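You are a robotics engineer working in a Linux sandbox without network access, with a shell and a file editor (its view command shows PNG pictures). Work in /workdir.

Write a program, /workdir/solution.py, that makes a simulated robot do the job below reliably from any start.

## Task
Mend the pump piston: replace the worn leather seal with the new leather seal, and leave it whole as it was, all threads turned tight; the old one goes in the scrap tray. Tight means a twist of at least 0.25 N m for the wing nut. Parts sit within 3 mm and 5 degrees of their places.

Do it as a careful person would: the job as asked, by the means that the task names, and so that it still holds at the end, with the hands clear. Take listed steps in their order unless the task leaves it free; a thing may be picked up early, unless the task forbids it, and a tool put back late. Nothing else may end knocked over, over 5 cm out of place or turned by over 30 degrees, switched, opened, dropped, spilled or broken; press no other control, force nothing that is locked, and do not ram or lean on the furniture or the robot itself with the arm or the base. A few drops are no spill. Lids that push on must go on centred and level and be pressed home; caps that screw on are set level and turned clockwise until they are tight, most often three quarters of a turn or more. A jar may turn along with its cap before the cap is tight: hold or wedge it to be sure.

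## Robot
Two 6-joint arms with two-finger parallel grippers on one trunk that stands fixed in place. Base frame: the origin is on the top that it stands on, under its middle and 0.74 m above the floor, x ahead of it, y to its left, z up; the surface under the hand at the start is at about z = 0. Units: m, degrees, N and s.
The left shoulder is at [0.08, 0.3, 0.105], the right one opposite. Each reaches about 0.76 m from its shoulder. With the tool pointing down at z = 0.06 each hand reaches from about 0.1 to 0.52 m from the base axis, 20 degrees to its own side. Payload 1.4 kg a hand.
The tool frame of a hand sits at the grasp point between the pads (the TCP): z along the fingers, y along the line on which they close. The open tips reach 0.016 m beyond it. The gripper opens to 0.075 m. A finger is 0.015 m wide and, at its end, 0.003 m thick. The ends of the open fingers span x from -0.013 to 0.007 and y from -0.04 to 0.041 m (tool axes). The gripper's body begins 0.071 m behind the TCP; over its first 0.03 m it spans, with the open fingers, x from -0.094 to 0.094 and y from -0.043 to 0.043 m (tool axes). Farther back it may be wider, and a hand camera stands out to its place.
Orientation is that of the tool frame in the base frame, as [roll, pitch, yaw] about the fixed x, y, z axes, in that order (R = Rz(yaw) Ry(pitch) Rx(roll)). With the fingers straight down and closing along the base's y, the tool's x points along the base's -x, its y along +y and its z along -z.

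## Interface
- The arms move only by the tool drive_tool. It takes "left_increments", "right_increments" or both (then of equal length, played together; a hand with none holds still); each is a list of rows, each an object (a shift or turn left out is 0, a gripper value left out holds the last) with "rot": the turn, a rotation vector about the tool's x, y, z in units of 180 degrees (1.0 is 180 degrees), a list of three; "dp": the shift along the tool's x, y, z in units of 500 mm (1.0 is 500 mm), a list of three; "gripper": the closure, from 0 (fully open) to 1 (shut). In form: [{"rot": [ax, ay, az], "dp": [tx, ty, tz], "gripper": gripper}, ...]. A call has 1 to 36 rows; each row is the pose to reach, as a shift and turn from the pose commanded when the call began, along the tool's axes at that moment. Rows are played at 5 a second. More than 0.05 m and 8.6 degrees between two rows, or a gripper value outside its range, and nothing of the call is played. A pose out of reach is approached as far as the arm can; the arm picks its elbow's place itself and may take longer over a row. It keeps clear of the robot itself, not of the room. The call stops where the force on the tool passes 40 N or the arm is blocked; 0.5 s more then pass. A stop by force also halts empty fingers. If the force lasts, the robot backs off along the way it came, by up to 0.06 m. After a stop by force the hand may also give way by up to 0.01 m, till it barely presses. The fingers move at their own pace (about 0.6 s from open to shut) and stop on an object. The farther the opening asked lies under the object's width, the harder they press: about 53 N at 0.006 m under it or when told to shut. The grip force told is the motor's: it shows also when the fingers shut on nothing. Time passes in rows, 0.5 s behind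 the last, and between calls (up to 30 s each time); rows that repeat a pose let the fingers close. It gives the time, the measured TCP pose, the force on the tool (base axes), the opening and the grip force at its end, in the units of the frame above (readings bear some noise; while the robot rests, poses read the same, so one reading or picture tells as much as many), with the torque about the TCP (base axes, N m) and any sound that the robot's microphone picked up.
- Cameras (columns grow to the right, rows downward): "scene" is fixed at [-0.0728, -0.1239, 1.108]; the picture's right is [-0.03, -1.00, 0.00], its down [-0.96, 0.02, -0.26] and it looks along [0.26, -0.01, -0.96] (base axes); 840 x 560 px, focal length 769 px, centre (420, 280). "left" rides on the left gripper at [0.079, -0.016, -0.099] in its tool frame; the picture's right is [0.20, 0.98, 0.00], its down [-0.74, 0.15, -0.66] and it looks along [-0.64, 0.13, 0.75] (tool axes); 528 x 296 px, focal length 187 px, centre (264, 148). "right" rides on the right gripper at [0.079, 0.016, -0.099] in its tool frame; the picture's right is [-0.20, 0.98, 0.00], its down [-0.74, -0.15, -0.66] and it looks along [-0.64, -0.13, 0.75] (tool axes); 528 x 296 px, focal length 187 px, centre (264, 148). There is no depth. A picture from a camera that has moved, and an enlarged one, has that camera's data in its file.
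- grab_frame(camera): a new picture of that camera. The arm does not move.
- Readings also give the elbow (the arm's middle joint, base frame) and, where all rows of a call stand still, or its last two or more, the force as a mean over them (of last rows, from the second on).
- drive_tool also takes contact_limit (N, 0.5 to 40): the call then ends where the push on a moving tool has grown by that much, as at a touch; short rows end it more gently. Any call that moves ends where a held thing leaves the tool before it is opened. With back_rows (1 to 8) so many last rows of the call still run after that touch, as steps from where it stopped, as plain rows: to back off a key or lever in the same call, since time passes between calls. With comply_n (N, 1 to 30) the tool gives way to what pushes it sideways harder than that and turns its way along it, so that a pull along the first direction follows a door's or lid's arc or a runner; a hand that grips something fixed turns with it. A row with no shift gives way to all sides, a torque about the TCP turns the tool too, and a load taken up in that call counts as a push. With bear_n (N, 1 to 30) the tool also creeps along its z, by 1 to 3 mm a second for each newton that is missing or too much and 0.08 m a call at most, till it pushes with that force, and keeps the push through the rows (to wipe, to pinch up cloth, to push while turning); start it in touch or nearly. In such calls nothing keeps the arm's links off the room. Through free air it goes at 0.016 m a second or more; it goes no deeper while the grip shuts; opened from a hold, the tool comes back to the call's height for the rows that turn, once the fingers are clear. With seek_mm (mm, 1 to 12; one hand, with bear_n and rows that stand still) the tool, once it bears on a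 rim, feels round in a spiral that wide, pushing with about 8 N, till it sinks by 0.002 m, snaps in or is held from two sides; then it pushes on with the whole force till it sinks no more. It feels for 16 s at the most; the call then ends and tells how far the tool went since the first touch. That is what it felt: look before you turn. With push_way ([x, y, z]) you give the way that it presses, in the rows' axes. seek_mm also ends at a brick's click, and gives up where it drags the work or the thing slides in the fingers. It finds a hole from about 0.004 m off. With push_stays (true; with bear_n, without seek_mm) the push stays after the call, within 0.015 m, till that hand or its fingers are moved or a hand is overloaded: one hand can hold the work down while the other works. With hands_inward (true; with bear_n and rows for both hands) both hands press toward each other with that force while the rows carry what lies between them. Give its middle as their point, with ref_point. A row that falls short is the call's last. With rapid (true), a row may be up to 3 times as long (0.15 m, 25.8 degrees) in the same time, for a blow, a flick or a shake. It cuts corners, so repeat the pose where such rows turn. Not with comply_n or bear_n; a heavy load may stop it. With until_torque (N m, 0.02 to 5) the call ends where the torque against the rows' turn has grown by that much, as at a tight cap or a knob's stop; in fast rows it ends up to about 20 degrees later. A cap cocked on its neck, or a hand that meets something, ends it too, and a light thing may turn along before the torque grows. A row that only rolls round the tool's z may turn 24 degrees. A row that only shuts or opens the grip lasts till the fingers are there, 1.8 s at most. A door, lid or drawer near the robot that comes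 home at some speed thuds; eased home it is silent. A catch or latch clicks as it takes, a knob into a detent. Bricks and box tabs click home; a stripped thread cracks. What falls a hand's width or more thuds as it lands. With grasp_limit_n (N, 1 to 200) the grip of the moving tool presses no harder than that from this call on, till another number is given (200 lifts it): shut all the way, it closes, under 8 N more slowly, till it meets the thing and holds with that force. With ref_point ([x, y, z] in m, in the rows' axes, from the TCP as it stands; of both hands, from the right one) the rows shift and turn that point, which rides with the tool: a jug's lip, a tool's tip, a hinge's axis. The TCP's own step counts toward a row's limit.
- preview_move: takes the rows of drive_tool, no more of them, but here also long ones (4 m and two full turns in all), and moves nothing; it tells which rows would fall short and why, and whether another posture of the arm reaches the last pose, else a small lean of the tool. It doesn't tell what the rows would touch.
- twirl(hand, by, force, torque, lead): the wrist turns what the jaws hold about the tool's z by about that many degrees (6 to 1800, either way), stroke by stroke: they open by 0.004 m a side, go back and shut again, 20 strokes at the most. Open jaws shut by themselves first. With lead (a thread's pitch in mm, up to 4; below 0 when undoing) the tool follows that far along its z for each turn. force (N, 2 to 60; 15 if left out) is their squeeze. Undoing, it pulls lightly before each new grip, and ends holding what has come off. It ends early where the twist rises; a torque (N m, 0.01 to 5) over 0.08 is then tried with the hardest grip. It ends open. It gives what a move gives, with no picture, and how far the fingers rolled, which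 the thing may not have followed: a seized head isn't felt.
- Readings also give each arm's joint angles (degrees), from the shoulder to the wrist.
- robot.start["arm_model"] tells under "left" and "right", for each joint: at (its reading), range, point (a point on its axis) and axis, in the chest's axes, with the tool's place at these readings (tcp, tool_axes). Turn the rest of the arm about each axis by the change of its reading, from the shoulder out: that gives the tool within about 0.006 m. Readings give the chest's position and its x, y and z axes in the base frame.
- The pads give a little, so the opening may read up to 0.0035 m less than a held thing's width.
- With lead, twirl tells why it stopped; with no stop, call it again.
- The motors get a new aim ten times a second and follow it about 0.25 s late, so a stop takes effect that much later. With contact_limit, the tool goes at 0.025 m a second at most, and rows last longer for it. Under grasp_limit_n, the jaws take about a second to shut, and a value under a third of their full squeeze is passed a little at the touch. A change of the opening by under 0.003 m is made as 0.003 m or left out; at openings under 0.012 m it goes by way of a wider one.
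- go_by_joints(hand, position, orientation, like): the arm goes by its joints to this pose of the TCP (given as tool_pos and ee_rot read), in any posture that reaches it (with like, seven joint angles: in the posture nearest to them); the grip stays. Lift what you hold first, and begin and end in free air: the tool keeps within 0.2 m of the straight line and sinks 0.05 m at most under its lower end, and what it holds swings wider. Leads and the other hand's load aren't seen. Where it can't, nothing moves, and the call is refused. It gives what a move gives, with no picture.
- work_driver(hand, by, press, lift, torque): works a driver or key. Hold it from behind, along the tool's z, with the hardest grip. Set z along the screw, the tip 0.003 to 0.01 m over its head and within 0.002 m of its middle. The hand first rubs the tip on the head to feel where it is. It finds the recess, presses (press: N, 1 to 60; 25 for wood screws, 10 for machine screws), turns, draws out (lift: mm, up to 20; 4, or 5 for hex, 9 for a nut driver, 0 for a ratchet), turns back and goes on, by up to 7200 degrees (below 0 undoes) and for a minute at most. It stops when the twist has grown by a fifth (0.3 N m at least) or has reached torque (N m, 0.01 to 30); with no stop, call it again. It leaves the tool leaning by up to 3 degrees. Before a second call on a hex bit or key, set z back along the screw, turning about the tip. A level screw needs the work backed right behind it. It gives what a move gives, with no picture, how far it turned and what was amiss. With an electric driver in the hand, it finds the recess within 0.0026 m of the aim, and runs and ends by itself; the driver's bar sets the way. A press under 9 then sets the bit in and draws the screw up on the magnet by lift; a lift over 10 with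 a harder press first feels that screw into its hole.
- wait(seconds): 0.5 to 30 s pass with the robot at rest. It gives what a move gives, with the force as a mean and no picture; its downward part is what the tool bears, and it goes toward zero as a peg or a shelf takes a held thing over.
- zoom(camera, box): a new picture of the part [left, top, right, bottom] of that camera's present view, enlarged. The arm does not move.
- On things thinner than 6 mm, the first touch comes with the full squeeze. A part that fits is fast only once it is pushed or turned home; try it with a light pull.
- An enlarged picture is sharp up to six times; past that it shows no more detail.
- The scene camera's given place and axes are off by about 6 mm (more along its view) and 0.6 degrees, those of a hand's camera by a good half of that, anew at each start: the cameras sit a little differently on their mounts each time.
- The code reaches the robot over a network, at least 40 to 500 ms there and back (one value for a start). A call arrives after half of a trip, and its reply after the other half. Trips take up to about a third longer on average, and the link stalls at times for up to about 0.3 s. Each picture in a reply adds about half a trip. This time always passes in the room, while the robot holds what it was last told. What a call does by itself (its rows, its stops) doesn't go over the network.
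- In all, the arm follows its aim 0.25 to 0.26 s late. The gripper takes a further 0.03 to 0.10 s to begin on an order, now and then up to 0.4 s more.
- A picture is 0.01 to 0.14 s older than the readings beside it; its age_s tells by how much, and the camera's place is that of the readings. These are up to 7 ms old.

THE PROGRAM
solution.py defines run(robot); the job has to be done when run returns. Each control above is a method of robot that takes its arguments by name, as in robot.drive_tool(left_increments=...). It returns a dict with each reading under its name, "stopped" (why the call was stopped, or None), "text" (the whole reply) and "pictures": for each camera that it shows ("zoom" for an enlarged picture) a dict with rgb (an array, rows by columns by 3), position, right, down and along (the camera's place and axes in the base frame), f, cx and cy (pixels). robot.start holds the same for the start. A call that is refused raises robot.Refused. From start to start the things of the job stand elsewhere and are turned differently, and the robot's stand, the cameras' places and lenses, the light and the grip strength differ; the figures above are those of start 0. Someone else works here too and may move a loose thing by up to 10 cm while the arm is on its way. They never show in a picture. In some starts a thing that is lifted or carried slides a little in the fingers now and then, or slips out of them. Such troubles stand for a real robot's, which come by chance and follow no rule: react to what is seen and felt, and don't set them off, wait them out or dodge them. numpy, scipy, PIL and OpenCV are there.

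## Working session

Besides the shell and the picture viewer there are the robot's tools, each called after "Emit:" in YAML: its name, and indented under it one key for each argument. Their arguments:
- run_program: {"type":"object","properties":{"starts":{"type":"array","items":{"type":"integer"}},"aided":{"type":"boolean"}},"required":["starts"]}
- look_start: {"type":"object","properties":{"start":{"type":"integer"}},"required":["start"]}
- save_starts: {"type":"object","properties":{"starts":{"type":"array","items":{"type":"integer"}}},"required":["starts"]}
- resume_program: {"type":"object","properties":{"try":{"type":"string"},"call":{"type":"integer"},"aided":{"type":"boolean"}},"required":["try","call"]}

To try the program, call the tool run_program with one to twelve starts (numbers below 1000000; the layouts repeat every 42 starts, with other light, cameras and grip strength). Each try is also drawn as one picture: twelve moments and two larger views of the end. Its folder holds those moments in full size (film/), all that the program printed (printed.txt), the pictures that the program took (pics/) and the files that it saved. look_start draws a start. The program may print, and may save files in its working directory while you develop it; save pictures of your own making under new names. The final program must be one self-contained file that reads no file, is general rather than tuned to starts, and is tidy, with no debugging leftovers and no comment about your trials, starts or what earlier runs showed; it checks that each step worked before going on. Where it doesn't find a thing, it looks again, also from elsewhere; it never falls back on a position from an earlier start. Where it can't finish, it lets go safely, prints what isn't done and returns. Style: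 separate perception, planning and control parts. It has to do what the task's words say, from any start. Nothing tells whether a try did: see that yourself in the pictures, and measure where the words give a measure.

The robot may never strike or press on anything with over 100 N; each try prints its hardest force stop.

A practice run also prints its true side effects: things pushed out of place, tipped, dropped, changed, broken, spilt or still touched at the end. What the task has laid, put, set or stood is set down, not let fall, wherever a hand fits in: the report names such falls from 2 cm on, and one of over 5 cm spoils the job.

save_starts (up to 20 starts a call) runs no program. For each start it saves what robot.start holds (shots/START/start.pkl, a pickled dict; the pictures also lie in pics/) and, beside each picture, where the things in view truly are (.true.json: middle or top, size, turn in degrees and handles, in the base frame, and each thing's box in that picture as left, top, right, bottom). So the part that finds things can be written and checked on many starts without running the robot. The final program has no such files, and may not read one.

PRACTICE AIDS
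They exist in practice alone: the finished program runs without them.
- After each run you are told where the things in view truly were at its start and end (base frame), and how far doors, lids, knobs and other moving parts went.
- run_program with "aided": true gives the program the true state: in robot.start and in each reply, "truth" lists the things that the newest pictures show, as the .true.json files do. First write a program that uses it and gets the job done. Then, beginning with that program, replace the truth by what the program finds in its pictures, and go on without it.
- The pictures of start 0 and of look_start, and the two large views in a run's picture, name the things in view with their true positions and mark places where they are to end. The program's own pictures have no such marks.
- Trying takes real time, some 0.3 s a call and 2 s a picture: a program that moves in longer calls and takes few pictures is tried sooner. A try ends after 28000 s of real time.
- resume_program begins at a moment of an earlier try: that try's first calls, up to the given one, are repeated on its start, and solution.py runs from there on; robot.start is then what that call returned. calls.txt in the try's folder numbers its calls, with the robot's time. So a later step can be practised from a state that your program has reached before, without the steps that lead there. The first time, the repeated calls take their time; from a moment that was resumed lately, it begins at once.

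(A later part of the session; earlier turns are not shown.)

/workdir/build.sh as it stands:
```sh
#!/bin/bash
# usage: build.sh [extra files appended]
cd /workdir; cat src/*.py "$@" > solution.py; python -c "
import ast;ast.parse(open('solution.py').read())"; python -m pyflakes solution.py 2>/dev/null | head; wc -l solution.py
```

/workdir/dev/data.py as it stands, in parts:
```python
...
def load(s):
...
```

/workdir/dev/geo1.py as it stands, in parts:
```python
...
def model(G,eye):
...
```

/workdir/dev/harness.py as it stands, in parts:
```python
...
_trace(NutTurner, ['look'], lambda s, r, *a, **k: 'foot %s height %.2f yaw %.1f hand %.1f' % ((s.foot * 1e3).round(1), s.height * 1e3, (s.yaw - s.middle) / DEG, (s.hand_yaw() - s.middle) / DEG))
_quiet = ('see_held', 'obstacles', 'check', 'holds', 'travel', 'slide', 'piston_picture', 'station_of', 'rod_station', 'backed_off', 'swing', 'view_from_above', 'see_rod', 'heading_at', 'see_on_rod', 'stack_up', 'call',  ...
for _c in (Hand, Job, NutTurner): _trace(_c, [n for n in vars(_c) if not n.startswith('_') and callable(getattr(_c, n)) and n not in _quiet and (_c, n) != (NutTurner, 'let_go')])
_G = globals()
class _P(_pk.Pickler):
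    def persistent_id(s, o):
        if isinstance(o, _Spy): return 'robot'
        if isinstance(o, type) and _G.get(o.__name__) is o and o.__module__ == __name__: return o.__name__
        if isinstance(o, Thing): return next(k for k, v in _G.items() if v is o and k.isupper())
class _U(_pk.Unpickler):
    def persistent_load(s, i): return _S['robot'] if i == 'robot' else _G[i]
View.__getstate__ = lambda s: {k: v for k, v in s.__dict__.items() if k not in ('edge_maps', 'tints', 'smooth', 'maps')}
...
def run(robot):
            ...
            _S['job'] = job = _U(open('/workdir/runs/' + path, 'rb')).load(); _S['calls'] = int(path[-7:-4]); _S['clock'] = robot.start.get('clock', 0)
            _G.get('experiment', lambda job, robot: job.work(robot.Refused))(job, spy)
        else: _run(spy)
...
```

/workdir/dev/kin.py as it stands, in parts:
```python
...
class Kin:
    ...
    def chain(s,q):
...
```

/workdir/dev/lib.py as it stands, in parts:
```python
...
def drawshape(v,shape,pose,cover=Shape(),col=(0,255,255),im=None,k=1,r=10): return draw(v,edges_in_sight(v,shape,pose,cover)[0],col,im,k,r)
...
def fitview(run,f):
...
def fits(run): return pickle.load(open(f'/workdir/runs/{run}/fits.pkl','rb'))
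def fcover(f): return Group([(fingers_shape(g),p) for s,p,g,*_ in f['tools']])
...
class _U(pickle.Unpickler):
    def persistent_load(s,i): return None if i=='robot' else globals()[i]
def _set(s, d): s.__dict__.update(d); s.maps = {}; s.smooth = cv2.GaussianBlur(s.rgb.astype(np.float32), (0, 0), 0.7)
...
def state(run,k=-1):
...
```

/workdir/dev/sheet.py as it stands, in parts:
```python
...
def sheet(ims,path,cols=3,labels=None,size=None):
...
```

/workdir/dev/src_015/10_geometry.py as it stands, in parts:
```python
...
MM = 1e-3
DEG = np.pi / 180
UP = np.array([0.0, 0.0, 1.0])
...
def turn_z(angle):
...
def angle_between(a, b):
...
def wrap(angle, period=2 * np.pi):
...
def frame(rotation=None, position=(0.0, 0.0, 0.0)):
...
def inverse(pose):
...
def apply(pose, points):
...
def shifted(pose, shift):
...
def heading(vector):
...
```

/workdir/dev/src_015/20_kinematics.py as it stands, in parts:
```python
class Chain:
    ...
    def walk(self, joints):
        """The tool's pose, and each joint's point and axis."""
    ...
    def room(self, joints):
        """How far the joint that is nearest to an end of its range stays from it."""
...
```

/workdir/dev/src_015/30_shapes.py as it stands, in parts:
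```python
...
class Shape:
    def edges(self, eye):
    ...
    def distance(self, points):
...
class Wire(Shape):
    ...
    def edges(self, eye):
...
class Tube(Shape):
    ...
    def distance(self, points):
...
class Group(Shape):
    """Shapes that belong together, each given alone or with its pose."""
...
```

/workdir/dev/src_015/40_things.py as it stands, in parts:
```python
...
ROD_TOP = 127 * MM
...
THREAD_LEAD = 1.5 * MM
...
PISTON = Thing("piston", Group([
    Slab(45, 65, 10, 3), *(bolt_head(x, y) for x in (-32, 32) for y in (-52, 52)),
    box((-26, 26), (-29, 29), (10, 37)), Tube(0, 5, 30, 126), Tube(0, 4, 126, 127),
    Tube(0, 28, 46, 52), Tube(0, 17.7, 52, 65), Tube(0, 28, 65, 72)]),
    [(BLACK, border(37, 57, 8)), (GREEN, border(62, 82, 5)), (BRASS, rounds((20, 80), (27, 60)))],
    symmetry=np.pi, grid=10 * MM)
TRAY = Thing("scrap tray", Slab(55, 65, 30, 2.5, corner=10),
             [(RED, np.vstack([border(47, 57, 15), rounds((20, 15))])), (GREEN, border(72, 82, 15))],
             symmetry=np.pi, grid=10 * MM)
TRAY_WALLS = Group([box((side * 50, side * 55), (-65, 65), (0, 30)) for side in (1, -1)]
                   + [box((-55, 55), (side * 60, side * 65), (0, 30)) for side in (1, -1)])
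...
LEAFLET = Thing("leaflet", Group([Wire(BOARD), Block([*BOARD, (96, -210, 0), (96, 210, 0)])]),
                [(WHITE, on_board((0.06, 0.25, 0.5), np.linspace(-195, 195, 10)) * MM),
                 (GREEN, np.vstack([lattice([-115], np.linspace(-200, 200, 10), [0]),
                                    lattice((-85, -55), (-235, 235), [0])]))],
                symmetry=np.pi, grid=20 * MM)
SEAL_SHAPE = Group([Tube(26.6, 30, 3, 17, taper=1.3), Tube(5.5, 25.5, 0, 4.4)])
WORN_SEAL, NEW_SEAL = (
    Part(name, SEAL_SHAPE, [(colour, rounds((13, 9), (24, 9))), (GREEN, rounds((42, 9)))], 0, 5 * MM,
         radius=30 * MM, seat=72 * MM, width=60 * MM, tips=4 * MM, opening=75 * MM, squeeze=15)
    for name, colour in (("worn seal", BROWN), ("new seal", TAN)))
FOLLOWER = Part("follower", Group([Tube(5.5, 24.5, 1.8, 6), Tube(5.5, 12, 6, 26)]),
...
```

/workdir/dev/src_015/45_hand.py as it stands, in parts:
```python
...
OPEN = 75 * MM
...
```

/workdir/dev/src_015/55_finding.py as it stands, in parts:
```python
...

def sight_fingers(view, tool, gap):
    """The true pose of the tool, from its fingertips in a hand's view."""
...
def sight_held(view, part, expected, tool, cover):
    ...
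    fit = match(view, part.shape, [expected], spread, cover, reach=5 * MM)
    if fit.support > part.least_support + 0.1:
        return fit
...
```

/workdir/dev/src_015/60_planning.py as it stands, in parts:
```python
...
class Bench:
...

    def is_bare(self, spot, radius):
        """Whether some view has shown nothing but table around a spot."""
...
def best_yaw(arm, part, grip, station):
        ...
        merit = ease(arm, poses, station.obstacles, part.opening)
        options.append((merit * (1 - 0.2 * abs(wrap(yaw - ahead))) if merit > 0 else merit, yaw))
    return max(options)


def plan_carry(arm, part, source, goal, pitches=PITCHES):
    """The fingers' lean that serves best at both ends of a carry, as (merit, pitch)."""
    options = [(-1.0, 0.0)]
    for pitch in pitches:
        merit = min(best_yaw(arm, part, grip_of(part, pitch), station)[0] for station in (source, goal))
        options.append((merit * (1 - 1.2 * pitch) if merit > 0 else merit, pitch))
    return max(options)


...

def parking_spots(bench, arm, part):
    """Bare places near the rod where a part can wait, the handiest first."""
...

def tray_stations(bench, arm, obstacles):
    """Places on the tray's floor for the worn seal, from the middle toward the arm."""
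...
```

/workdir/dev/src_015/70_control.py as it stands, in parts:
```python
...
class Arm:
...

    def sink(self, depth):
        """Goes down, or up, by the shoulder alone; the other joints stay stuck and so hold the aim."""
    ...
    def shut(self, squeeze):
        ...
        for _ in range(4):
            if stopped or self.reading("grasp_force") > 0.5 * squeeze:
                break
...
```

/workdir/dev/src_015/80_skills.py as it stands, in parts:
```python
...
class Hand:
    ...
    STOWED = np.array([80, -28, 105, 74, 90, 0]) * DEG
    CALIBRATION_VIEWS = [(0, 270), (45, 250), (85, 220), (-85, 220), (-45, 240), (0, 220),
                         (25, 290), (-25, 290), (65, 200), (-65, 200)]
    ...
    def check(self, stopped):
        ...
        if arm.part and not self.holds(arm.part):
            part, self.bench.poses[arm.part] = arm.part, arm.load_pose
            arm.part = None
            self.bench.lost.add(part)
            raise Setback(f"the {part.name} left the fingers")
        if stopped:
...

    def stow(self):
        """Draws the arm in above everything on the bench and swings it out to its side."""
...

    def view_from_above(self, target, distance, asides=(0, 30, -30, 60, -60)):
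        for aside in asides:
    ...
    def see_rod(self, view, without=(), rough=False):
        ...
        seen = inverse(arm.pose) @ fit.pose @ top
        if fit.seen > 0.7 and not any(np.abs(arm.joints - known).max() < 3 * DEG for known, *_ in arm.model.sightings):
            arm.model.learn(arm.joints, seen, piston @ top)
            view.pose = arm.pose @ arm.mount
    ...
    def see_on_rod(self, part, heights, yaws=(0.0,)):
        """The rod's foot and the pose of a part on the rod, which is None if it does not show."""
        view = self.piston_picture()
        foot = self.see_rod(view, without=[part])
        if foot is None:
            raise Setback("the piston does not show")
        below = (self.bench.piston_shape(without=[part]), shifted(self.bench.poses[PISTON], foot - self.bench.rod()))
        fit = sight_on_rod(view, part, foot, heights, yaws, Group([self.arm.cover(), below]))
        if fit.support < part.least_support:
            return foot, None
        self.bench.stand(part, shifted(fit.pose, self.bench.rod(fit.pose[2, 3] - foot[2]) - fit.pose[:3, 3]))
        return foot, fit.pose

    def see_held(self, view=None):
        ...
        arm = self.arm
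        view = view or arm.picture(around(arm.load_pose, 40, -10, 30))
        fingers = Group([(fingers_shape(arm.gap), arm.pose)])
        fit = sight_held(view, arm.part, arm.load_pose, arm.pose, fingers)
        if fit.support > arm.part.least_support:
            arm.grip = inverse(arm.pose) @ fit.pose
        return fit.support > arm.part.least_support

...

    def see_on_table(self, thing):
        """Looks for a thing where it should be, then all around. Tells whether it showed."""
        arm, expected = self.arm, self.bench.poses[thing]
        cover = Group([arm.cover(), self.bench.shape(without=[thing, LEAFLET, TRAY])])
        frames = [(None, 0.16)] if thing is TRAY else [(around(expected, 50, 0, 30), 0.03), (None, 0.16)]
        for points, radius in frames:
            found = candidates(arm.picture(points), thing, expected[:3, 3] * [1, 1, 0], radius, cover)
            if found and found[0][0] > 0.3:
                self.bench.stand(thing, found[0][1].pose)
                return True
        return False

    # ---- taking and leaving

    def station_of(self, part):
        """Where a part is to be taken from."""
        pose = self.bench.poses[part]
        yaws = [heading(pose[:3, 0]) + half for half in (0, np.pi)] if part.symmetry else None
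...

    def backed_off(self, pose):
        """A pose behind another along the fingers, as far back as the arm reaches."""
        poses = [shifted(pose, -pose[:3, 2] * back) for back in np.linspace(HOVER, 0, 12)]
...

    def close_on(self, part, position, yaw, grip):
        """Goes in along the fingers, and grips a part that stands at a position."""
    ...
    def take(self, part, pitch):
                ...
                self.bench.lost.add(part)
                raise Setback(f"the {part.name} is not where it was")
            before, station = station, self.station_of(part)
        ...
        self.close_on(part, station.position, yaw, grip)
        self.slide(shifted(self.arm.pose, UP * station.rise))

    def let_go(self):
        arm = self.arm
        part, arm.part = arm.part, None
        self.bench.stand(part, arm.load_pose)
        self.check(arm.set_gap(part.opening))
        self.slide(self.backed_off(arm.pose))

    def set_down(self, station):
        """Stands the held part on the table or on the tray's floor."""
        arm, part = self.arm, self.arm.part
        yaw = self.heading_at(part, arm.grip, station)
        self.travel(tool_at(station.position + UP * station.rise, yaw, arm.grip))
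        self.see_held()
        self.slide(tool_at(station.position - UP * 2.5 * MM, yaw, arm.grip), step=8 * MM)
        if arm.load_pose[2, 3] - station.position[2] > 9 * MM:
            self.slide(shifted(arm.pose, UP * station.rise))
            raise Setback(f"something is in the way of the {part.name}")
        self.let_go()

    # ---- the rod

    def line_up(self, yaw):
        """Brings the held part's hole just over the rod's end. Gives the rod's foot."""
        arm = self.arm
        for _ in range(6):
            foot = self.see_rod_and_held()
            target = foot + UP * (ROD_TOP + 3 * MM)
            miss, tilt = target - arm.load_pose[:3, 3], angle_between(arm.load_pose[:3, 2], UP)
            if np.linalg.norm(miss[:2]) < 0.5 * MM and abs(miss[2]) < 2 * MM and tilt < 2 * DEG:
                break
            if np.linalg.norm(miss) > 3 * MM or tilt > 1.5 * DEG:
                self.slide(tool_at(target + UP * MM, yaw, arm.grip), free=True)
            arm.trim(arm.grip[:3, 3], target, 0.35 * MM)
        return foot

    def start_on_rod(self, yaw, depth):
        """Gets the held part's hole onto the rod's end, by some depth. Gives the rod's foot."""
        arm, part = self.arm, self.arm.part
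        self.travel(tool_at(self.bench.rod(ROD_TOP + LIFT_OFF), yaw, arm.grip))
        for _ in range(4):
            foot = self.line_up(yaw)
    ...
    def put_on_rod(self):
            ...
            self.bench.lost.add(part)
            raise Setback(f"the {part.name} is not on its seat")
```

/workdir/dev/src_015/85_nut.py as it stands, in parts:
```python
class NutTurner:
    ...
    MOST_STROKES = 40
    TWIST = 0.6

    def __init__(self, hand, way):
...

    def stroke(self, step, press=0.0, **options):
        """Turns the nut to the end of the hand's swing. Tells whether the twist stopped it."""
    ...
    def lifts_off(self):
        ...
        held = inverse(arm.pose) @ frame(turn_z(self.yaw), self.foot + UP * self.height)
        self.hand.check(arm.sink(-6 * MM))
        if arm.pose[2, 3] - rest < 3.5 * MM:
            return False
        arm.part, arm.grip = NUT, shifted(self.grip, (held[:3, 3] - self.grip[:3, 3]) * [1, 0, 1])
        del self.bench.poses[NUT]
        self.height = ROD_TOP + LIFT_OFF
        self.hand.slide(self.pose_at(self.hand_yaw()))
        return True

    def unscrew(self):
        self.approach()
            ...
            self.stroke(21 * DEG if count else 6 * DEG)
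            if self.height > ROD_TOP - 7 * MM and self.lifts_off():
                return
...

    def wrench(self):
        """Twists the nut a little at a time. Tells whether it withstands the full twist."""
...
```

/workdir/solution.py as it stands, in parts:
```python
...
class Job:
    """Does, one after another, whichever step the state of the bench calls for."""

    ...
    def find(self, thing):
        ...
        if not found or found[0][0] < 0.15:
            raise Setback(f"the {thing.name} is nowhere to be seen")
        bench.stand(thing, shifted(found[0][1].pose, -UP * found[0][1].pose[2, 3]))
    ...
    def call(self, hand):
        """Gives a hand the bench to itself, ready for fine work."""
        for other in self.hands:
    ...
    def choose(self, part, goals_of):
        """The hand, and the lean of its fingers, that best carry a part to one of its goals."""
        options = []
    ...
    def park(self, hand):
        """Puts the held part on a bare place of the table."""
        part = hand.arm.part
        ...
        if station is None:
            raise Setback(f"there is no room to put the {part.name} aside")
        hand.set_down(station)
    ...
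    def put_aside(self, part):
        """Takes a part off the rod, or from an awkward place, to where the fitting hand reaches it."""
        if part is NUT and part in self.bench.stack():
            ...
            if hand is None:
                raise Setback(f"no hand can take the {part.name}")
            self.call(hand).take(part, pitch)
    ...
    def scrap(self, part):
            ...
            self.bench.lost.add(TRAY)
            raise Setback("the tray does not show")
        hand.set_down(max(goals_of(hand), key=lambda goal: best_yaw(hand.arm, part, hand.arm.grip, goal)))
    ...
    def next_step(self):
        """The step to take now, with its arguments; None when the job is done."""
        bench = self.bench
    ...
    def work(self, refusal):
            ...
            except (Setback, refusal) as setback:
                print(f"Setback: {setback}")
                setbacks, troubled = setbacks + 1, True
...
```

```bash
cd /workdir && python - <<'E'
s=open('src/55_finding.py').read()
tail=s[s.index("def sight_fingers"):].replace("fit.support > part.least_support + 0.1","fit.support > LEAST_SUPPORT + 0.05")
head='''

LEAST_SUPPORT = 0.45
ON_TABLE = np.r_[20 * MM, 20 * MM, 3 * MM, 0.5 * DEG, 0.5 * DEG, 15 * DEG]


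def spread_of(thing, spread):
    """Keeps a round thing from turning about its own axis in a fit."""
    return spread if thing.symmetry else np.r_[spread[:5], 0.01 * DEG]


def turned(pose, angles):
    return [pose @ frame(turn_z(angle * DEG)) for angle in angles]


def surroundings(thing, pose, margin=20 * MM):
    """The corners of a box around a thing, for a view to take in."""
    points = np.vstack([points for points, _ in thing.shape.edges(UP)])
    spans = zip(points.min(0) - margin, points.max(0) + margin)
    return apply(pose, list(itertools.product(*spans)))


def colour_score(view, thing, rotation, positions):
    """How well a thing's colours, and the table around it, show at each of some positions."""
    shares = [view.likeness(colour, positions[:, None] + points @ rotation.T).mean(1)
              for colour, points in thing.probes]
    return np.prod(shares, axis=0) ** (1 / len(shares))


def sweep(view, thing, centre, radius, others):
    """The likeliest poses of a thing on the table around centre, by colour, the best first."""
    steps = np.arange(-radius, radius + MM, thing.grid)
    spots = np.array(list(itertools.product(steps, steps, [0.0]))) + centre * [1, 1, 0]
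    spots = spots[(np.linalg.norm(spots - centre, axis=1) <= radius) & (spots[:, 0] > 0.03)]
    spots = spots[view.inside(view.project(spots), -60) & (others.distance(spots + UP * 4 * MM) > 5 * MM)]
    yaws = np.arange(0, thing.symmetry - DEG, 10 * DEG) if thing.symmetry else [0.0]
    scores = np.array([colour_score(view, thing, turn_z(yaw), spots) for yaw in yaws])
    for _ in range(5):
        if scores.max(initial=0) < 0.35:
            break
        yaw, spot = np.unravel_index(scores.argmax(), scores.shape)
        yield frame(turn_z(yaws[yaw]), spots[spot])
        scores[:, np.linalg.norm(spots - spots[spot], axis=1) < 5 * thing.grid] = 0


def sight_standing(view, thing, guess, cover, shape=None):
    """The pose of a thing that stands about where it is guessed to, or None."""
    turns = [0] if not thing.symmetry else range(0, 180, 10) if thing is NUT else range(-20, 21, 5)
    fit = match(view.reds() if thing is TRAY else view, shape or thing.shape, turned(guess, turns),
                spread_of(thing, ON_TABLE), cover, reach=10 * MM + 2 * thing.grid)
    return fit.pose if fit.support * min(1.0, 2 * fit.seen) > LEAST_SUPPORT else None


def search(picture, thing, centre, radius, cover, others, shape=None):
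    """Looks for a thing's colours around centre, then closely for its shape. Gives its pose or None.

    picture gives a view, enlarged onto some points if it is given any."""
    for guess in sweep(picture(), thing, centre, radius, others):
        pose = sight_standing(picture(surroundings(thing, guess, 30 * MM)), thing, guess, cover, shape)
        if pose is not None:
            return pose
    return None


'''
open('src/55_finding.py','w').write(head+tail)
E
python dev/t.py
```

```text
0 5 [] | 4 [] | none [] | 4 [] 4s
1 1 [] | 1 [] | 4 [] | 7 [] 3s
2 16 [] | 16 [] | 16 [] | 13 [] 3s
3 5 [] | 5 [] | 6 [] | 9 [] 3s
4 14 [] | 24 [] | 13 [] | 2 [] 3s
5 8 [] | 7 [] | 7 [] | 7 [] 3s
6 3 [] | 4 [] | 5 [] | 2 [] 3s
7 4 [] | 17 [] | none [] | 16 [] 4s
8 12 [] | 14 [] | 16 [] | 4 [] 3s
9 15 [] | 17 [] | 15 [] | 41 [] 3s
10 7 [] | 7 [] | 5 [] | 15 [] 3s
11 20 [] | 21 [] | 21 [] | 21 [] 2s
12 11 [] | 11 [] | 9 [] | 9 [] 3s
13 6 [] | 5 [] | 5 [] | 9 [] 3s
14 15 [] | 14 [] | none [] | 105 [] 3s
15 6 [] | 6 [] | 9 [] | 11 [] 3s
16 15 [] | 14 [] | 22 [] | 23 [] 2s
17 6 [] | 6 [] | 11 [] | 9 [] 3s
18 5 [] | 6 [] | 2 [] | 7 [] 3s
19 8 [] | 9 [] | 9 [] | 5 [] 3s
20 16 [] | 12 [] | 29 [] | 27 [] 3s
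21 2 [] | 0 [] | 1 [] | 4 [] 3s
22 12 [] | 12 [] | 20 [] | 11 [] 2s
23 3 [] | 4 [] | 4 [] | 8 [] 3s
24 9 [] | 16 [] | none [] | 16 [] 3s
25 8 [] | 9 [] | 10 [] | 10 [] 3s
26 23 [] | 21 [] | 31 [] | 20 [] 3s
27 14 [] | 13 [] | 14 [] | 12 [] 3s
29 8 [] | 8 [] | 7 [] | 4 [] 3s
30 5 [] | 5 [] | 4 [] | 7 [] 3s
31 9 [] | 9 [] | 8 [] | 7 [] 2s
32 6 [] | 4 [] | 6 [] | 9 [] 3s
33 9 [] | 7 [] | 19 [] | 6 [] 3s
34 7 [] | 8 [] | 9 [] | 9 [] 3s
35 11 [] | 11 [] | 22 [] | 20 [] 2s
36 16 [] | 16 [] | 18 [] | 18 [] 3s
37 7 [] | 6 [] | 4 [] | 4 [] 3s
38 5 [] | 5 [] | 6 [] | 11 [] 3s
39 19 [] | 20 [] | 32 [] | 136 [] 2s
```

```bash
cd /workdir && cat > dev/ed.py <<'E'
def sub(p, a, b):
    s=open(p).read(); assert s.count(a)==1,(p,a,s.count(a)); open(p,'w').write(s.replace(a,b))
def between(p, a, b, new):
    s=open(p).read(); i=s.index(a); j=s.index(b,i) if b else len(s); open(p,'w').write(s[:i]+new+s[j:])
E
python - <<'E'
import sys; sys.path.insert(0,'dev')
from ed import *
p='src/60_planning.py'
sub(p,'''    def is_bare(self, spot, radius):''','''    def others(self, thing):
        """The solid things that cannot be mistaken for the given one, since they are accounted for."""
        return self.shape(without=[thing, TRAY, LEAFLET, *self.lost])

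    def is_bare(self, spot, radius):''')
sub(p,'''        options.append((merit * (1 - 0.2 * abs(wrap(yaw - ahead))) if merit > 0 else merit, yaw))
    return max(options)
''','''        options.append((merit * (1 - 0.2 * abs(wrap(yaw - ahead))) if merit > 0 else merit, yaw))
    return max(options)


def steadiness(arm, position):
    """From 1 down: the farther out the arm works, the more it sags and strays."""
    return float(np.clip((0.62 - np.linalg.norm((position - arm.chain.base)[:2])) / 0.2, 0.1, 1.0))
''')
sub(p,'''        options.append((merit * (1 - 1.2 * pitch) if merit > 0 else merit, pitch))
    return max(options)
''','''        if merit > 0:
            merit = np.sqrt(merit) * (1 - 1.2 * pitch)
            merit *= min(steadiness(arm, station.position) for station in (source, goal))
        options.append((merit, pitch))
    return max(options)
''')
between(p,"def parking_spots","def tray_stations",'''def parking_spots(bench, arm, part, obstacles):
    """Bare places near the rod where a part can wait for an arm, the handiest first."""
    steps = np.arange(-0.28, 0.281, 0.02)
    spots = np.array(list(itertools.product(steps, steps, [0.0]))) + bench.rod() * [1, 1, 0]
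    spots = spots[obstacles.distance(spots + UP * 8 * MM) > part.radius + 40 * MM]
    out = np.linalg.norm((spots - arm.chain.base)[:, :2], axis=1)
    cost = np.linalg.norm(spots - bench.rod(), axis=1) + 1.5 * np.maximum(np.abs(out - 0.31) - 0.05, 0)
    grip = grip_of(part, 15 * DEG)
    for spot in spots[np.argsort(cost)]:
        if bench.is_bare(spot, part.radius + 20 * MM):
            if ease(arm, [tool_at(spot, bearing(arm, spot), grip)], obstacles, part.opening) > 0.8:
                yield spot


''')

p='src/70_control.py'
sub(p,'''    def sink(self, depth):''','''    def sinking_way(self, position):
        """How a point that the tool carries shifts for each unit that the arm sinks."""
        _, points, axes = self.chain.walk(self.joints + self.model.errors[:6])
        way = np.cross(axes[1], position - points[1])
        return -way / way[2]

    def sink(self, depth):''')
sub(p,'self.reading("grasp_force") > 0.5 * squeeze','self.reading("grasp_force") > 0.55 * squeeze')

p='src/80_skills.py'
sub(p,'''    CALIBRATION_VIEWS =''','''    LOOKOUT = np.array([0, -28, 105, 55, 90, 0]) * DEG
    CALIBRATION_VIEWS =''')
between(p,"    def stow(self):","    def view_from_above",'''    def fold(self, joints):
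        """Draws the arm in above everything on the bench, to a posture in which it stays there."""
        arm = self.arm
        if arm.model.sightings:
            return self.travel(joints)
        raised = arm.joints if arm.pose[2, 3] > 0.22 else arm.joints - np.eye(6)[1] * 15 * DEG
        corners = [arm.joints, raised, np.r_[arm.joints[0], joints[1:]], joints]
        self.stowed = False
        self.check(arm.glide([row for a, b in zip(corners, corners[1:]) for row in joint_line(a, b)]))

    def stow(self):
        """Swings the arm out to its side, clear of the bench and of the other arm."""
        if not self.stowed:
            side = np.sign(self.arm.chain.base[1] * self.arm.chain.axes[0, 2])
            self.fold(self.STOWED * [side, 1, 1, 1, 1, 1])
            self.stowed = True

    def clear_of(self, pose, way, distance):
        """A pose shifted some way, by as much of a distance as the arm reaches."""
        arm = self.arm
        poses = [shifted(pose, way * share) for share in np.linspace(distance, 0, 12)]
        return next((p for p in poses if arm.chain.room(arm.model.joints(p)) > JOINT_MARGIN), pose)

    def backed_off(self, pose):
        return self.clear_of(pose, -pose[:3, 2], HOVER)

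    def lift(self, height):
        """Raises the held part at least until its foot is that high."""
        arm = self.arm
        self.slide(self.clear_of(shifted(arm.pose, UP * (height - arm.load_pose[2, 3])), UP, 10 * MM))
        for _ in range(3):
            if arm.load_pose[2, 3] < height - MM:
                self.check(arm.sink(arm.load_pose[2, 3] - height - 3 * MM))

    def retreat(self):
        """Gets the hand out of whatever it was doing: empty fingers open, a held part goes up."""
        arm = self.arm
        arm.relax()
        if arm.part:
            on_rod = np.linalg.norm((arm.load_pose[:3, 3] - self.bench.rod())[:2]) < 40 * MM
            height = ROD_TOP + LIFT_OFF if on_rod else 40 * MM
            if arm.load_pose[2, 3] < height:
                self.lift(height)
        elif arm.pose[2, 3] < 50 * MM or clearance(arm, [arm.joints], self.obstacles(), arm.gap)[0] < 12 * MM:
            arm.set_gap(min(arm.gap + 25 * MM, OPEN))
            self.slide(self.backed_off(arm.pose))

''')
between(p,"    def backed_off(self, pose):\n        \"\"\"A pose behind","    def close_on","")
sub(p,'''        if fit.seen > 0.7 and not any(np.abs(arm.joints - known).max() < 3 * DEG for known, *_ in arm.model.sightings):
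''','''        if fit.seen > 0.7 and all(np.abs(arm.joints - old).max() > 3 * DEG for old, *_ in arm.model.sightings):
''')
sub(p,'''        below = (self.bench.piston_shape(without=[part]), shifted(self.bench.poses[PISTON], foot - self.bench.rod()))
        fit = sight_on_rod(view, part, foot, heights, yaws, Group([self.arm.cover(), below]))
        if fit.support < part.least_support:
            return foot, None
        self.bench.stand(part, shifted(fit.pose, self.bench.rod(fit.pose[2, 3] - foot[2]) - fit.pose[:3, 3]))
''','''        below = bench.piston_shape(without=[part]), frame(bench.poses[PISTON][:3, :3], foot)
        fit = sight_on_rod(view, part, foot, heights, yaws, Group([self.arm.cover(), below]))
        if fit.support < LEAST_SUPPORT:
            return foot, None
        bench.stand(part, frame(fit.pose[:3, :3], bench.rod(fit.pose[2, 3] - foot[2])))
''')
sub(p,'''        view = self.piston_picture()
        foot = self.see_rod(view, without=[part])''','''        bench, view = self.bench, self.piston_picture()
        foot = self.see_rod(view, without=[part])''')
sub(p,"arm.picture(around(arm.load_pose, 40, -10, 30))","arm.picture(surroundings(arm.part, arm.load_pose, 12 * MM))")
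sub(p,'''        if fit.support > arm.part.least_support:
            arm.grip = inverse(arm.pose) @ fit.pose
        return fit.support > arm.part.least_support''','''        if fit.support > LEAST_SUPPORT:
            arm.grip = inverse(arm.pose) @ fit.pose
        return fit.support > LEAST_SUPPORT''')
between(p,"    def see_on_table","    # ---- taking",'''    def see_on_table(self, thing):
        """Looks for a thing where it should be, then all around. Tells whether it showed."""
        arm, bench = self.arm, self.bench
        expected, others = bench.poses[thing], bench.others(thing)
        walls = [(TRAY_WALLS, bench.poses[TRAY])] if thing is not TRAY else []
        cover = Group([arm.cover(), others, *walls])
        pose = sight_standing(arm.picture(surroundings(thing, expected)), thing, expected, cover)
        if pose is None:
            pose = search(arm.picture, thing, expected[:3, 3], 0.16, cover, others)
        if pose is None:
            bench.lost.add(thing)
        else:
            bench.lost.discard(thing)
            bench.stand(thing, shifted(pose, -UP * pose[2, 3]) if thing is TRAY else pose)
        return pose is not None

''')
sub(p,'''                self.bench.lost.add(part)
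                raise Setback(f"the {part.name} is not where it was")''','''                raise Setback(f"the {part.name} is not where it was")''')
sub(p,"        self.slide(shifted(self.arm.pose, UP * station.rise))\n\n    def let_go","        self.lift(station.position[2] + station.rise)\n\n    def let_go")
between(p,"    def let_go(self):",None,'''    def let_go(self):
        arm = self.arm
        part, arm.part = arm.part, None
        self.bench.stand(part, arm.load_pose)
        self.check(arm.set_gap(min(part.width + 12 * MM, part.opening)))
        self.slide(self.backed_off(arm.pose))

    def lower(self, position, yaw):
        """Brings the held part down until it rests at a position. Tells whether it got there."""
        arm = self.arm
        for press in np.array([2.5, 6.0]) * MM:
            self.slide(tool_at(position - UP * press, yaw, arm.grip), step=7 * MM)
            if arm.load_pose[2, 3] - position[2] < 3.5 * MM:
                return True
        return arm.load_pose[2, 3] - position[2] < 9 * MM

    def set_down(self, station):
        """Stands the held part on the table or on the tray's floor, and sees it stand there."""
        arm, part = self.arm, self.arm.part
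        yaw = self.heading_at(part, arm.grip, station)
        self.travel(self.clear_of(tool_at(station.position + UP * station.rise, yaw, arm.grip), UP, 10 * MM))
        self.see_held()
        if not self.lower(station.position, yaw):
            raise Setback(f"something is in the way of the {part.name}")
        self.let_go()
        if not self.see_on_table(part):
            raise Setback(f"the {part.name} does not show where it was set down")

    # ---- the rod

    def line_up(self, yaw):
        """Brings the held part's hole to where it will sink onto the rod's end. Gives the rod's foot."""
        arm = self.arm
        for _ in range(6):
            foot = self.see_rod_and_held()
            hole, end = arm.load_pose[:3, 3], foot + UP * ROD_TOP
            way, height = arm.sinking_way(hole), hole[2] - end[2]
            miss, tilt = np.linalg.norm(hole + way * height - end), angle_between(arm.load_pose[:3, 2], UP)
            if miss < 0.7 * MM and 0.5 * MM < height < 6 * MM and tilt < 2.5 * DEG:
                break
            target = end - way * 3 * MM
            if np.linalg.norm(target - hole) > 3.5 * MM or tilt > 2 * DEG:
                self.slide(tool_at(target + UP * MM, yaw, arm.grip), free=True)
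            arm.trim(arm.grip[:3, 3], target, 0.4 * MM)
        return foot

    def start_on_rod(self, yaw, depth):
        """Gets the held part's hole onto the rod's end, by some depth. Gives the rod's foot."""
        arm, part = self.arm, self.arm.part
        self.travel(self.clear_of(tool_at(self.bench.rod(ROD_TOP + LIFT_OFF), yaw, arm.grip), UP, 10 * MM))
        for _ in range(4):
            foot = self.line_up(yaw)
            self.check(arm.sink(arm.load_pose[2, 3] - foot[2] - ROD_TOP + depth + 2 * MM))
            foot = self.see_rod_and_held()
            offset = arm.load_pose[:3, 3] - foot
            if offset[2] < ROD_TOP - 2 * MM and np.linalg.norm(offset[:2]) < 3 * MM:
                return foot
            self.lift(foot[2] + ROD_TOP + 2 * MM)
        raise Setback(f"the {part.name} does not go onto the rod")

    def put_on_rod(self):
        """Slides the held part down the rod to its seat, and sees that it lies there."""
        arm, part = self.arm, self.arm.part
        yaw = self.heading_at(part, arm.grip, self.rod_station(part, part.seat))
        foot = self.start_on_rod(yaw, 5 * MM)
        self.lower(foot + UP * part.seat, yaw)
        self.let_go()
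        _, pose = self.see_on_rod(part, part.seat + np.array([0, 4, 8]) * MM)
        if pose is None or not self.bench.is_seated(part):
            self.bench.lost.add(part)
            raise Setback(f"the {part.name} is not on its seat")
''')

p='src/85_nut.py'
sub(p,"    TWIST = 0.6\n","    FREE = ROD_TOP - 4.7 * MM\n    TIGHT_TWIST, BINDING_TWIST = 0.6, 0.4  # as the wrist's motor reads them, with its own friction\n")
between(p,"    def stroke(self","    def let_go",'''    def note_turn(self, start):
        """Follows the nut through a turn that the hand has made from a heading."""
        turned_by = self.hand_yaw() - start
        self.yaw += turned_by
        self.height += THREAD_LEAD * turned_by / (2 * np.pi)
        if not self.hand.holds(NUT):
            raise Setback("the wings slid out of the fingers")

    def stroke(self, step, press=0.0, **options):
        """Turns the nut to the end of the hand's swing. Tells whether the twist stopped it."""
        start = self.hand_yaw()
        stopped = self.arm.glide(self.swing(self.end, step, press), free=False, rapid=step > 8 * DEG, **options)
        self.note_turn(start)
        if stopped and "torque" not in stopped:
            raise Setback(f"the turning hand stopped: {stopped}")
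        return bool(stopped)

''')
sub(p,'''        self.hand.check(arm.sink(-6 * MM))
        if arm.pose[2, 3] - rest < 3.5 * MM:
            return False
''','''        self.hand.check(arm.glide([arm.solve(self.pose_at(self.hand_yaw(), -10 * MM))], free=False))
        if arm.pose[2, 3] - rest < 4 * MM:
            return False
''')
sub(p,'''        self.hand.slide(self.pose_at(self.hand_yaw()))
        return True
''','''        self.hand.slide(self.pose_at(self.hand_yaw()))
        self.hand.lift(self.foot[2] + self.height)
        return True
''')
sub(p,"if self.height > ROD_TOP - 7 * MM and self.lifts_off():","if self.height > self.FREE and self.lifts_off():")
between(p,"    def wrench(self):",None,'''    def wrench(self, twist):
        """Turns the nut on by small steps. Tells whether it withstood a twist before the swing ended."""
        arm, start = self.arm, self.hand_yaw()
        withstood = False
        for aim in np.arange(start - 3 * DEG, self.end - 8 * DEG, -2.5 * DEG):
            self.hand.check(arm.play([arm.solve(self.pose_at(aim))] * 3))
            withstood = -arm.pose[:3, 2] @ arm.reading("ft_torque") > twist
            if withstood or not self.hand.holds(NUT):
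                break
        self.note_turn(start)
        return withstood

    def screw_down(self):
        """Runs the nut down, slows before it seats, and twists it tight.

        Tells whether that worked; it does not where the thread fails to catch, or binds."""
        self.approach()
        for count in range(self.MOST_STROKES):
            self.seize()
            near, loose = self.height < NUT.seat + 2.7 * MM, self.height > self.FREE - MM
            if loose and count > 6:
                break
            step = 3 * DEG if near else 8 * DEG if loose else 21 * DEG
            if self.stroke(step, press=3 * MM * loose, until_torque=0.2 if near else 0.35):
                if self.wrench(self.TIGHT_TWIST if near else self.BINDING_TWIST):
                    self.withdraw()
                    return near and self.bench.is_seated(NUT)
            self.let_go()
        self.withdraw()
        return False

    def withdraw(self):
        """Eases off, lets go of the nut and notes how it stands."""
        self.hand.check(self.arm.play([self.arm.joints]) or self.arm.set_gap(OPEN))
        self.look([self.height], [self.yaw])
        self.hand.slide(self.hand.backed_off(self.arm.pose))
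''')
E
cat > src/90_job.py <<'E'


# ======================================================================== the job

class Job:
    """Does, one after another, whichever step the state of the bench calls for."""

    MOST_SETBACKS = 5
    MOST_STEPS = 70
    OLD_STACK = [WORN_SEAL, FOLLOWER, SPACER, NUT]
    NEW_STACK = [NEW_SEAL, FOLLOWER, SPACER, NUT]
    BENCH_MIDDLE, BENCH_RADIUS = np.array([0.3, 0.0, 0.0]), 0.65

    def __init__(self, robot):
        self.bench = Bench()
        self.scene = Camera(robot, "scene")
        self.refusal = robot.Refused
        left, right = Arm(robot, "left"), Arm(robot, "right")
        self.hands = [Hand(left, right, self.bench), Hand(right, left, self.bench)]
        self.fitter = None
        self.tight = self.inspected = False

    # ---- finding things

    def scene_picture(self, points=None):
        return self.scene.picture(self.scene.whole.pose, points)

    def clear_view(self):
        for hand in self.hands:
            hand.stow()

    def outlooks(self):
        """Cameras that overlook the bench, with what stands in their way: the fixed one, then each
        hand's from several sides."""
        self.clear_view()
        yield self.scene_picture, Group([arm_shape(hand.arm) for hand in self.hands])
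        for hand in self.hands:
            for swing in (-40, 0, 40):
                hand.fold(hand.LOOKOUT + np.eye(6)[0] * swing * DEG)
                self.bench.views.append(hand.arm.picture())
                yield hand.arm.picture, hand.arm.cover()
            hand.stow()

    def search_bench(self, thing, shape=None, outlooks=None):
        """Looks for a thing all over the bench. Tells whether it showed."""
        bench = self.bench
        for picture, cover in itertools.islice(self.outlooks(), outlooks):
            others = bench.others(thing)
            pose = search(picture, thing, self.BENCH_MIDDLE, self.BENCH_RADIUS, Group([cover, others]), others, shape)
            if pose is not None:
                bench.stand(thing, shifted(pose, -UP * pose[2, 3]))
                bench.lost.discard(thing)
                return True
        return False

    def survey(self):
        """Finds the piston, the things for the job and what stands in the way."""
        bench = self.bench
        self.clear_view()
        bench.views = [self.scene_picture()]
        assembled = Group([PISTON.shape, *((part.shape, frame(None, UP * part.seat)) for part in self.OLD_STACK[:3])])
        if not self.search_bench(PISTON, assembled):
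            raise Setback("the piston is nowhere to be seen")
        for part in self.OLD_STACK:
            bench.poses[part] = shifted(bench.poses[PISTON], UP * part.seat)
        self.search_bench(LEAFLET, outlooks=1)
        for thing in (TRAY, NEW_SEAL):
            if not self.search_bench(thing):
                raise Setback(f"the {thing.name} is nowhere to be seen")
        self.fitter = min(self.hands, key=lambda hand: (strain_at_nut(hand.arm, bench.rod()),
                                                        np.linalg.norm(hand.arm.chain.base - bench.rod())))

    def find(self, thing):
        """Looks for a lost thing: on the rod, where it was last, and then all over the bench."""
        bench = self.bench
        place = bench.poses[thing][:3, 3]
        hand = self.call(min(self.hands, key=lambda hand: (hand.stowed, hand is not self.fitter)))
        if isinstance(thing, Part) and np.linalg.norm((place - bench.rod())[:2]) < 30 * MM:
            if hand.view_from_above(bench.rod(70 * MM), 220 * MM):
                heights = np.arange(thing.seat, ROD_TOP + MM, 4 * MM)
                yaws = np.arange(0, thing.symmetry + DEG, 10 * DEG)
                if hand.see_on_rod(thing, heights, yaws)[1] is not None:
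                    return bench.lost.discard(thing)
        else:
            bench.poses[thing] = shifted(bench.poses[thing], -UP * place[2])
        if hand.view_from_above(place * [1, 1, 0], 260 * MM) and hand.see_on_table(thing):
            return None
        if not self.search_bench(thing):
            raise Setback(f"the {thing.name} is nowhere to be seen")

    # ---- choosing

    def call(self, hand):
        """Gives a hand the bench to itself, ready for fine work."""
        for other in self.hands:
            if other is not hand:
                other.stow()
        if len(hand.arm.model.sightings) < 3:
            hand.calibrate()
        return hand

    def parking_stations(self, hand, part):
        """Places where a hand may leave a part for the fitting hand."""
        obstacles = hand.obstacles(without=[part])
        fixed = Group([self.bench.shape(without=[part]), fixtures([hand.arm, hand.other])])
        for spot in itertools.islice(parking_spots(self.bench, self.fitter.arm, part, fixed), 60):
            yield Station(spot, 30 * MM, obstacles)

    def choose(self, part, goals_of):
        """The hand, and the lean of its fingers, that best carry a part to one of its goals."""
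        options = []
        for hand in self.hands:
            source = hand.station_of(part)
            for goal in goals_of(hand):
                merit, pitch = plan_carry(hand.arm, part, source, goal)
                options.append((merit * (1 if hand.arm.model.sightings else 0.5), pitch, hand))
        merit, pitch, hand = max(options, key=lambda option: option[0], default=(0, None, None))
        return (hand, pitch) if merit > 0 else (None, None)

    # ---- steps

    def park(self, hand):
        """Puts the held part on a bare place of the table."""
        arm, part = hand.arm, hand.arm.part
        hand.see_held()
        best = (0.0, None)
        for station in self.parking_stations(hand, part):
            merit = best_yaw(arm, part, arm.grip, station)[0] * steadiness(arm, station.position)
            best = max(best, (merit, station), key=lambda option: option[0])
            if merit > 0.6:
                break
        if best[1] is None:
            raise Setback(f"there is no room to put the {part.name} aside")
        hand.set_down(best[1])

    def put_aside(self, part):
        """Takes a part off the rod, or from an awkward place, to where the fitting hand reaches it."""
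        if part is NUT and part in self.bench.stack():
            hand, self.tight = self.call(self.fitter), False
            NutTurner(hand, 1).unscrew()
        else:
            hand, pitch = self.choose(part, lambda h: itertools.islice(self.parking_stations(h, part), 0, None, 9))
            if hand is None:
                raise Setback(f"no hand can take the {part.name}")
            self.call(hand).take(part, pitch)
        self.park(hand)

    def scrap(self, part):
        """Takes a part to the tray."""
        def goals_of(hand):
            return tray_stations(self.bench, hand.arm, hand.obstacles(without=[part, TRAY]))

        hand, pitch = self.choose(part, goals_of)
        if hand is None:
            return self.put_aside(part)
        self.call(hand).take(part, pitch)
        hand.see_held()
        if not (hand.view_from_above(self.bench.poses[TRAY][:3, 3], 220 * MM) and hand.see_on_table(TRAY)):
            raise Setback("the tray does not show")
        hand.set_down(max(goals_of(hand), key=lambda goal: best_yaw(hand.arm, part, hand.arm.grip, goal)))

    def fit(self, part):
        """Takes a part to its seat on the rod."""
        hand, pitch = self.choose(part, lambda hand: [hand.rod_station(part, part.seat)])
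        if hand is None:
            return self.put_aside(part)
        self.call(hand).take(part, pitch)
        hand.see_held()
        hand.put_on_rod()

    def start_nut(self):
        hand = self.call(self.fitter)
        if best_yaw(hand.arm, NUT, grip_of(NUT, NUT_PITCH), hand.station_of(NUT))[0] <= 0:
            return self.put_aside(NUT)
        hand.take(NUT, NUT_PITCH)
        hand.see_held()
        NutTurner(hand, -1).start()

    def tighten(self):
        self.tight = NutTurner(self.call(self.fitter), -1).screw_down()
        if not self.tight:
            print("The wing nut does not run down to its seat; taking it off to start it again.")
            self.put_aside(NUT)

    def inspect(self):
        """Sees once more that every part is on its seat and the worn seal in the tray."""
        bench, hand = self.bench, self.call(self.fitter)
        if hand.view_from_above(bench.rod(70 * MM), 220 * MM):
            for part in self.NEW_STACK:
                hand.see_on_rod(part, [bench.height_of(part)], [heading(bench.poses[part][:3, 0])])
        for thing in (TRAY, WORN_SEAL):
            self.search_bench(thing, outlooks=1)
        self.inspected = True

    def next_step(self):
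        """The step to take now, with its arguments; None when the job is done."""
        bench = self.bench
        if self.fitter is None:
            return self.survey, ()
        for hand in self.hands:
            if hand.arm.part:
                return self.park, (hand,)
        if bench.lost:
            return self.find, (next(iter(bench.lost)),)
        stack = bench.stack()
        in_order = all(part is wanted and (part is NUT or bench.is_seated(part))
                       for part, wanted in zip(stack, self.NEW_STACK))
        if not in_order:
            return (self.scrap if stack[-1] is WORN_SEAL else self.put_aside), (stack[-1],)
        if not bench.is_in_tray(WORN_SEAL):
            return self.scrap, (WORN_SEAL,)
        if len(stack) < 3:
            return self.fit, (self.NEW_STACK[len(stack)],)
        if NUT not in stack:
            return self.start_nut, ()
        if not self.tight:
            return self.tighten, ()
        return None if self.inspected else (self.inspect, ())

    def attempt(self, action, *arguments):
        """Does something, and tells whether it went without a setback."""
        try:
            action(*arguments)
        except (Setback, self.refusal) as setback:
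            print(f"Setback: {setback}")
            return False
        return True

    def work(self):
        """Takes steps until the job is done or there have been too many setbacks. Tells which."""
        setbacks = 0
        for _ in range(self.MOST_STEPS):
            step = self.next_step()
            if step is None:
                return True
            if not self.attempt(step[0], *step[1]):
                setbacks += 1
                for hand in self.hands:
                    if not hand.stowed:
                        self.attempt(hand.retreat)
            if setbacks >= self.MOST_SETBACKS:
                break
        return False

    def give_up(self):
        """Puts down what is held, and says what is left to do."""
        bench = self.bench
        for hand in self.hands:
            if hand.arm.part and not self.attempt(self.park, hand):
                self.attempt(hand.put_down_anyhow)
        if self.fitter is None:
            return print("Not done: the things for the job were not found, so nothing was touched.")
        left = [f"the {part.name} is not on its seat" for part in self.NEW_STACK
                if part in bench.lost or not bench.is_seated(part)]
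        if WORN_SEAL in bench.lost or not bench.is_in_tray(WORN_SEAL):
            left.append("the worn seal is not in the scrap tray")
        if not self.tight:
            left.append("the wing nut has not been turned tight")
        print("Not done: " + "; ".join(left or ["the last look at the work"]) + ".")


def run(robot):
    job = Job(robot)
    if job.work():
        print("Done: the new seal is fitted, the wing nut is tight and the worn seal lies in the tray.")
    else:
        job.give_up()
    for hand in job.hands:
        job.attempt(hand.stow)
E
python - <<'E'
import sys; sys.path.insert(0,'dev')
from ed import *
p='src/80_skills.py'
sub(p,"    # ---- the rod\n",'''    def put_down_anyhow(self):
        """Lowers the held part until it touches whatever is below it, and lets go."""
        arm = self.arm
        arm.glide(arm.straight(shifted(arm.pose, -UP * (arm.load_pose[2, 3] + 5 * MM))), False, contact_limit=12)
        self.let_go()

    # ---- the rod
''')
p='dev/harness.py'
sub(p,"job.work(robot.Refused))","job.work())")
sub(p,"'see_rod_and_held')","'see_rod_and_held', 'clear_of', 'attempt', 'outlooks', 'scene_picture', 'clear_view', 'fold', 'note_turn')")
sub(p,"        if isinstance(o, _Spy): return 'robot'\n","        if isinstance(o, _Spy): return 'robot'\n        if o is _S['robot'].Refused: return 'refused'\n")
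sub(p,"return _S['robot'] if i == 'robot' else _G[i]","return _S['robot'] if i == 'robot' else _S['robot'].Refused if i == 'refused' else _G[i]")
sub('dev/lib.py',"return None if i=='robot' else","return None if i in ('robot','refused') else")
E
./build.sh dev/harness.py; grep -n "around(\|least_\|candidates" src/*.py
```

```text
2109 solution.py
src/00_head.py:10:from scipy.optimize import least_squares
src/20_kinematics.py:105:        scaled = least_squares(misfit, self.errors / self.SPREAD, loss="soft_l1", f_scale=2, max_nfev=12).x
```

```bash
cd /workdir && python - <<'E'
import sys; sys.path.insert(0,'dev')
from ed import *
p='src/90_job.py'
between(p,"    def inspect(self):","    def next_step",'''    def inspect(self):
        """Looks from above whether the worn seal still lies in the tray."""
        known = {thing: self.bench.poses[thing] for thing in (TRAY, WORN_SEAL)}
        if not all(self.search_bench(thing, outlooks=1) for thing in known):
            self.bench.poses.update(known)
        self.inspected = True

''')
p='src/80_skills.py'
sub(p,'''            part, self.bench.poses[arm.part] = arm.part, arm.load_pose
            arm.part = None
''','''            part, arm.part = arm.part, None
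            self.bench.stand(part, arm.load_pose)
''')
E
./build.sh dev/harness.py; cat > dev/t.py <<'E'
from lib import *
import time
# offline checks of the new table search on stored pictures
for run,tag,thing in (('015_start10',237,NUT),('015_start8',133,TRAY),('015_start1',151,TRAY),('015_start1',173,TRAY),('015_start10',285,TRAY),('015_start8',143,TRAY)):
    F=[f for f in fits(run) if f['tag']==tag]; f=F[0]; v=fitview(run,f); cover=fcover(f)
    for s,p,g,part,grip in f['tools']:
        if part: cover=Group([cover,(SEAL_SHAPE,p@grip)])
    e=f['poses'][thing.name]; t=time.time()
    print(run,tag,[ (g[:2,3]*1e3).round(0) for g in sweep(v,thing,e[:3,3],0.16,Group([(PISTON.shape,f['poses']['piston'])]))],end=' ')
    m=match(v.reds() if thing is TRAY else v,thing.shape,turned(e,range(-20,21,5)),ON_TABLE,cover,30*MM); print(m.pose[:3,3]*1e3,'%.2f %.2f'%(m.support,m.seen),heading(m.pose[:3,0])/DEG,'%.1fs'%(time.time()-t))
job=state('015_start0'); 
for h in job.hands: h.arm.robot=None
t=time.time(); h,p=job.choose(SPACER, lambda h: itertools.islice(job.parking_stations(h, SPACER), 0, None, 9)); print(h.arm.side,p,time.time()-t)
ims=[]
for s in (14,39):
    st,T=load(s); v=View(st['pictures']['scene'])
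    p=search(lambda pts=None:v,LEAFLET,np.array([.3,0,0]),.62,Shape(),Shape()); print(p[:3,3],heading(p[:3,0])/DEG,T['leaflet']['centre'],T['leaflet']['yaw'])
E
python dev/t.py
```

```text
2106 solution.py
015_start10 237 [array([191.,  78.]), array([151.,  38.]), array([166.,  73.]), array([146.,  13.]), array([216.,  73.])] [192.04  76.15  -1.41] 0.71 1.00 -89.31878702061788 0.2s
015_start8 133 [array([ 337., -447.]), array([ 347., -397.]), array([ 367., -487.]), array([ 387., -427.]), array([ 317., -497.])] [ 355.52 -436.51    0.66] 0.61 0.71 91.01925277038546 0.2s
015_start1 151 [array([ 355., -201.]), array([ 355., -151.]), array([ 305., -221.]), array([ 305., -161.]), array([ 315., -271.])] [ 347.53 -203.84    2.16] 0.61 0.66 2.016374906978352 0.2s
015_start1 173 [array([ 338., -199.]), array([ 368., -159.]), array([ 318., -269.]), array([ 308., -159.]), array([ 288., -209.])] [ 363.3  -210.08   -8.13] 0.90 0.70 -89.46178282077533 0.2s
015_start10 285 [array([ 334., -186.]), array([ 324., -236.]), array([ 374., -216.]), array([ 284., -206.]), array([ 304., -146.])] [ 330.07 -197.86   -1.05] 0.95 0.67 0.15712806138516577 0.2s
015_start8 143 [array([ 347., -457.]), array([ 357., -407.]), array([ 347., -507.]), array([ 397., -447.]), array([ 297., -477.])] [ 344.47 -447.6     1.57] 0.71 0.98 0.7077587502266914 0.2s
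right 0.13962634015954636 4.7548017501831055
[ 0.64 -0.02  0.  ] -3.9349009154435652 [0.639, -0.125, 0.133] -94.0
[0.52 0.03 0.01] -20.096004497537635 [0.591, 0.147, 0.133] -110.0
```

```bash
cd /workdir && cat > dev/t.py <<'E'
from lib import *
ims=[]
for run,tag,thing in (('015_start8',133,TRAY),('015_start1',151,TRAY),('015_start1',173,TRAY),('015_start8',143,TRAY)):
    F=[f for f in fits(run) if f['tag']==tag]; f=F[0]; v=fitview(run,f); cover=fcover(f)
    for s,p,g,part,grip in f['tools']:
        if part: cover=Group([cover,(SEAL_SHAPE,p@grip)])
    e=f['poses'][thing.name]; r=v.reds(); e=frame(None,e[:3,3])
    for y in (90,0):
        m=match(r,thing.shape,turned(e,range(y-20,y+21,5)),ON_TABLE,cover,30*MM); print(run,tag,m.pose[:3,3]*1e3,'%.2f %.2f'%(m.support,m.seen),heading(m.pose[:3,0])/DEG)
    r.rgb=(r.smooth*1.5+v.rgb*0.4).astype(np.uint8); ims.append(drawshape(r,thing.shape,m.pose,cover,k=2)[:400,200:850])
sheet(ims,'view/a.png',cols=2)
E
python dev/t.py; grep -o "scrap tray middle[^;]*" runs/015_start1/*.txt | head -2
```

```text
015_start8 133 [ 355.52 -436.5     0.66] 0.61 0.71 91.02789498553267
015_start8 133 [ 345.62 -446.67   -1.27] 0.86 0.68 1.1384390734960617
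015_start1 151 [ 338.54 -194.87    0.22] 0.50 0.70 90.4545750012505
015_start1 151 [ 347.51 -203.83    2.19] 0.62 0.66 2.0379023144779094
015_start1 173 [ 363.3  -210.09   -8.14] 0.90 0.70 90.53950650142836
015_start1 173 [ 362.17 -214.96   -3.57] 0.65 0.65 -0.19540516830705987
015_start8 143 [ 355.19 -437.16   -0.46] 0.49 0.95 90.8497040622274
015_start8 143 [ 344.47 -447.6     1.57] 0.71 0.98 0.7077587502266914
```

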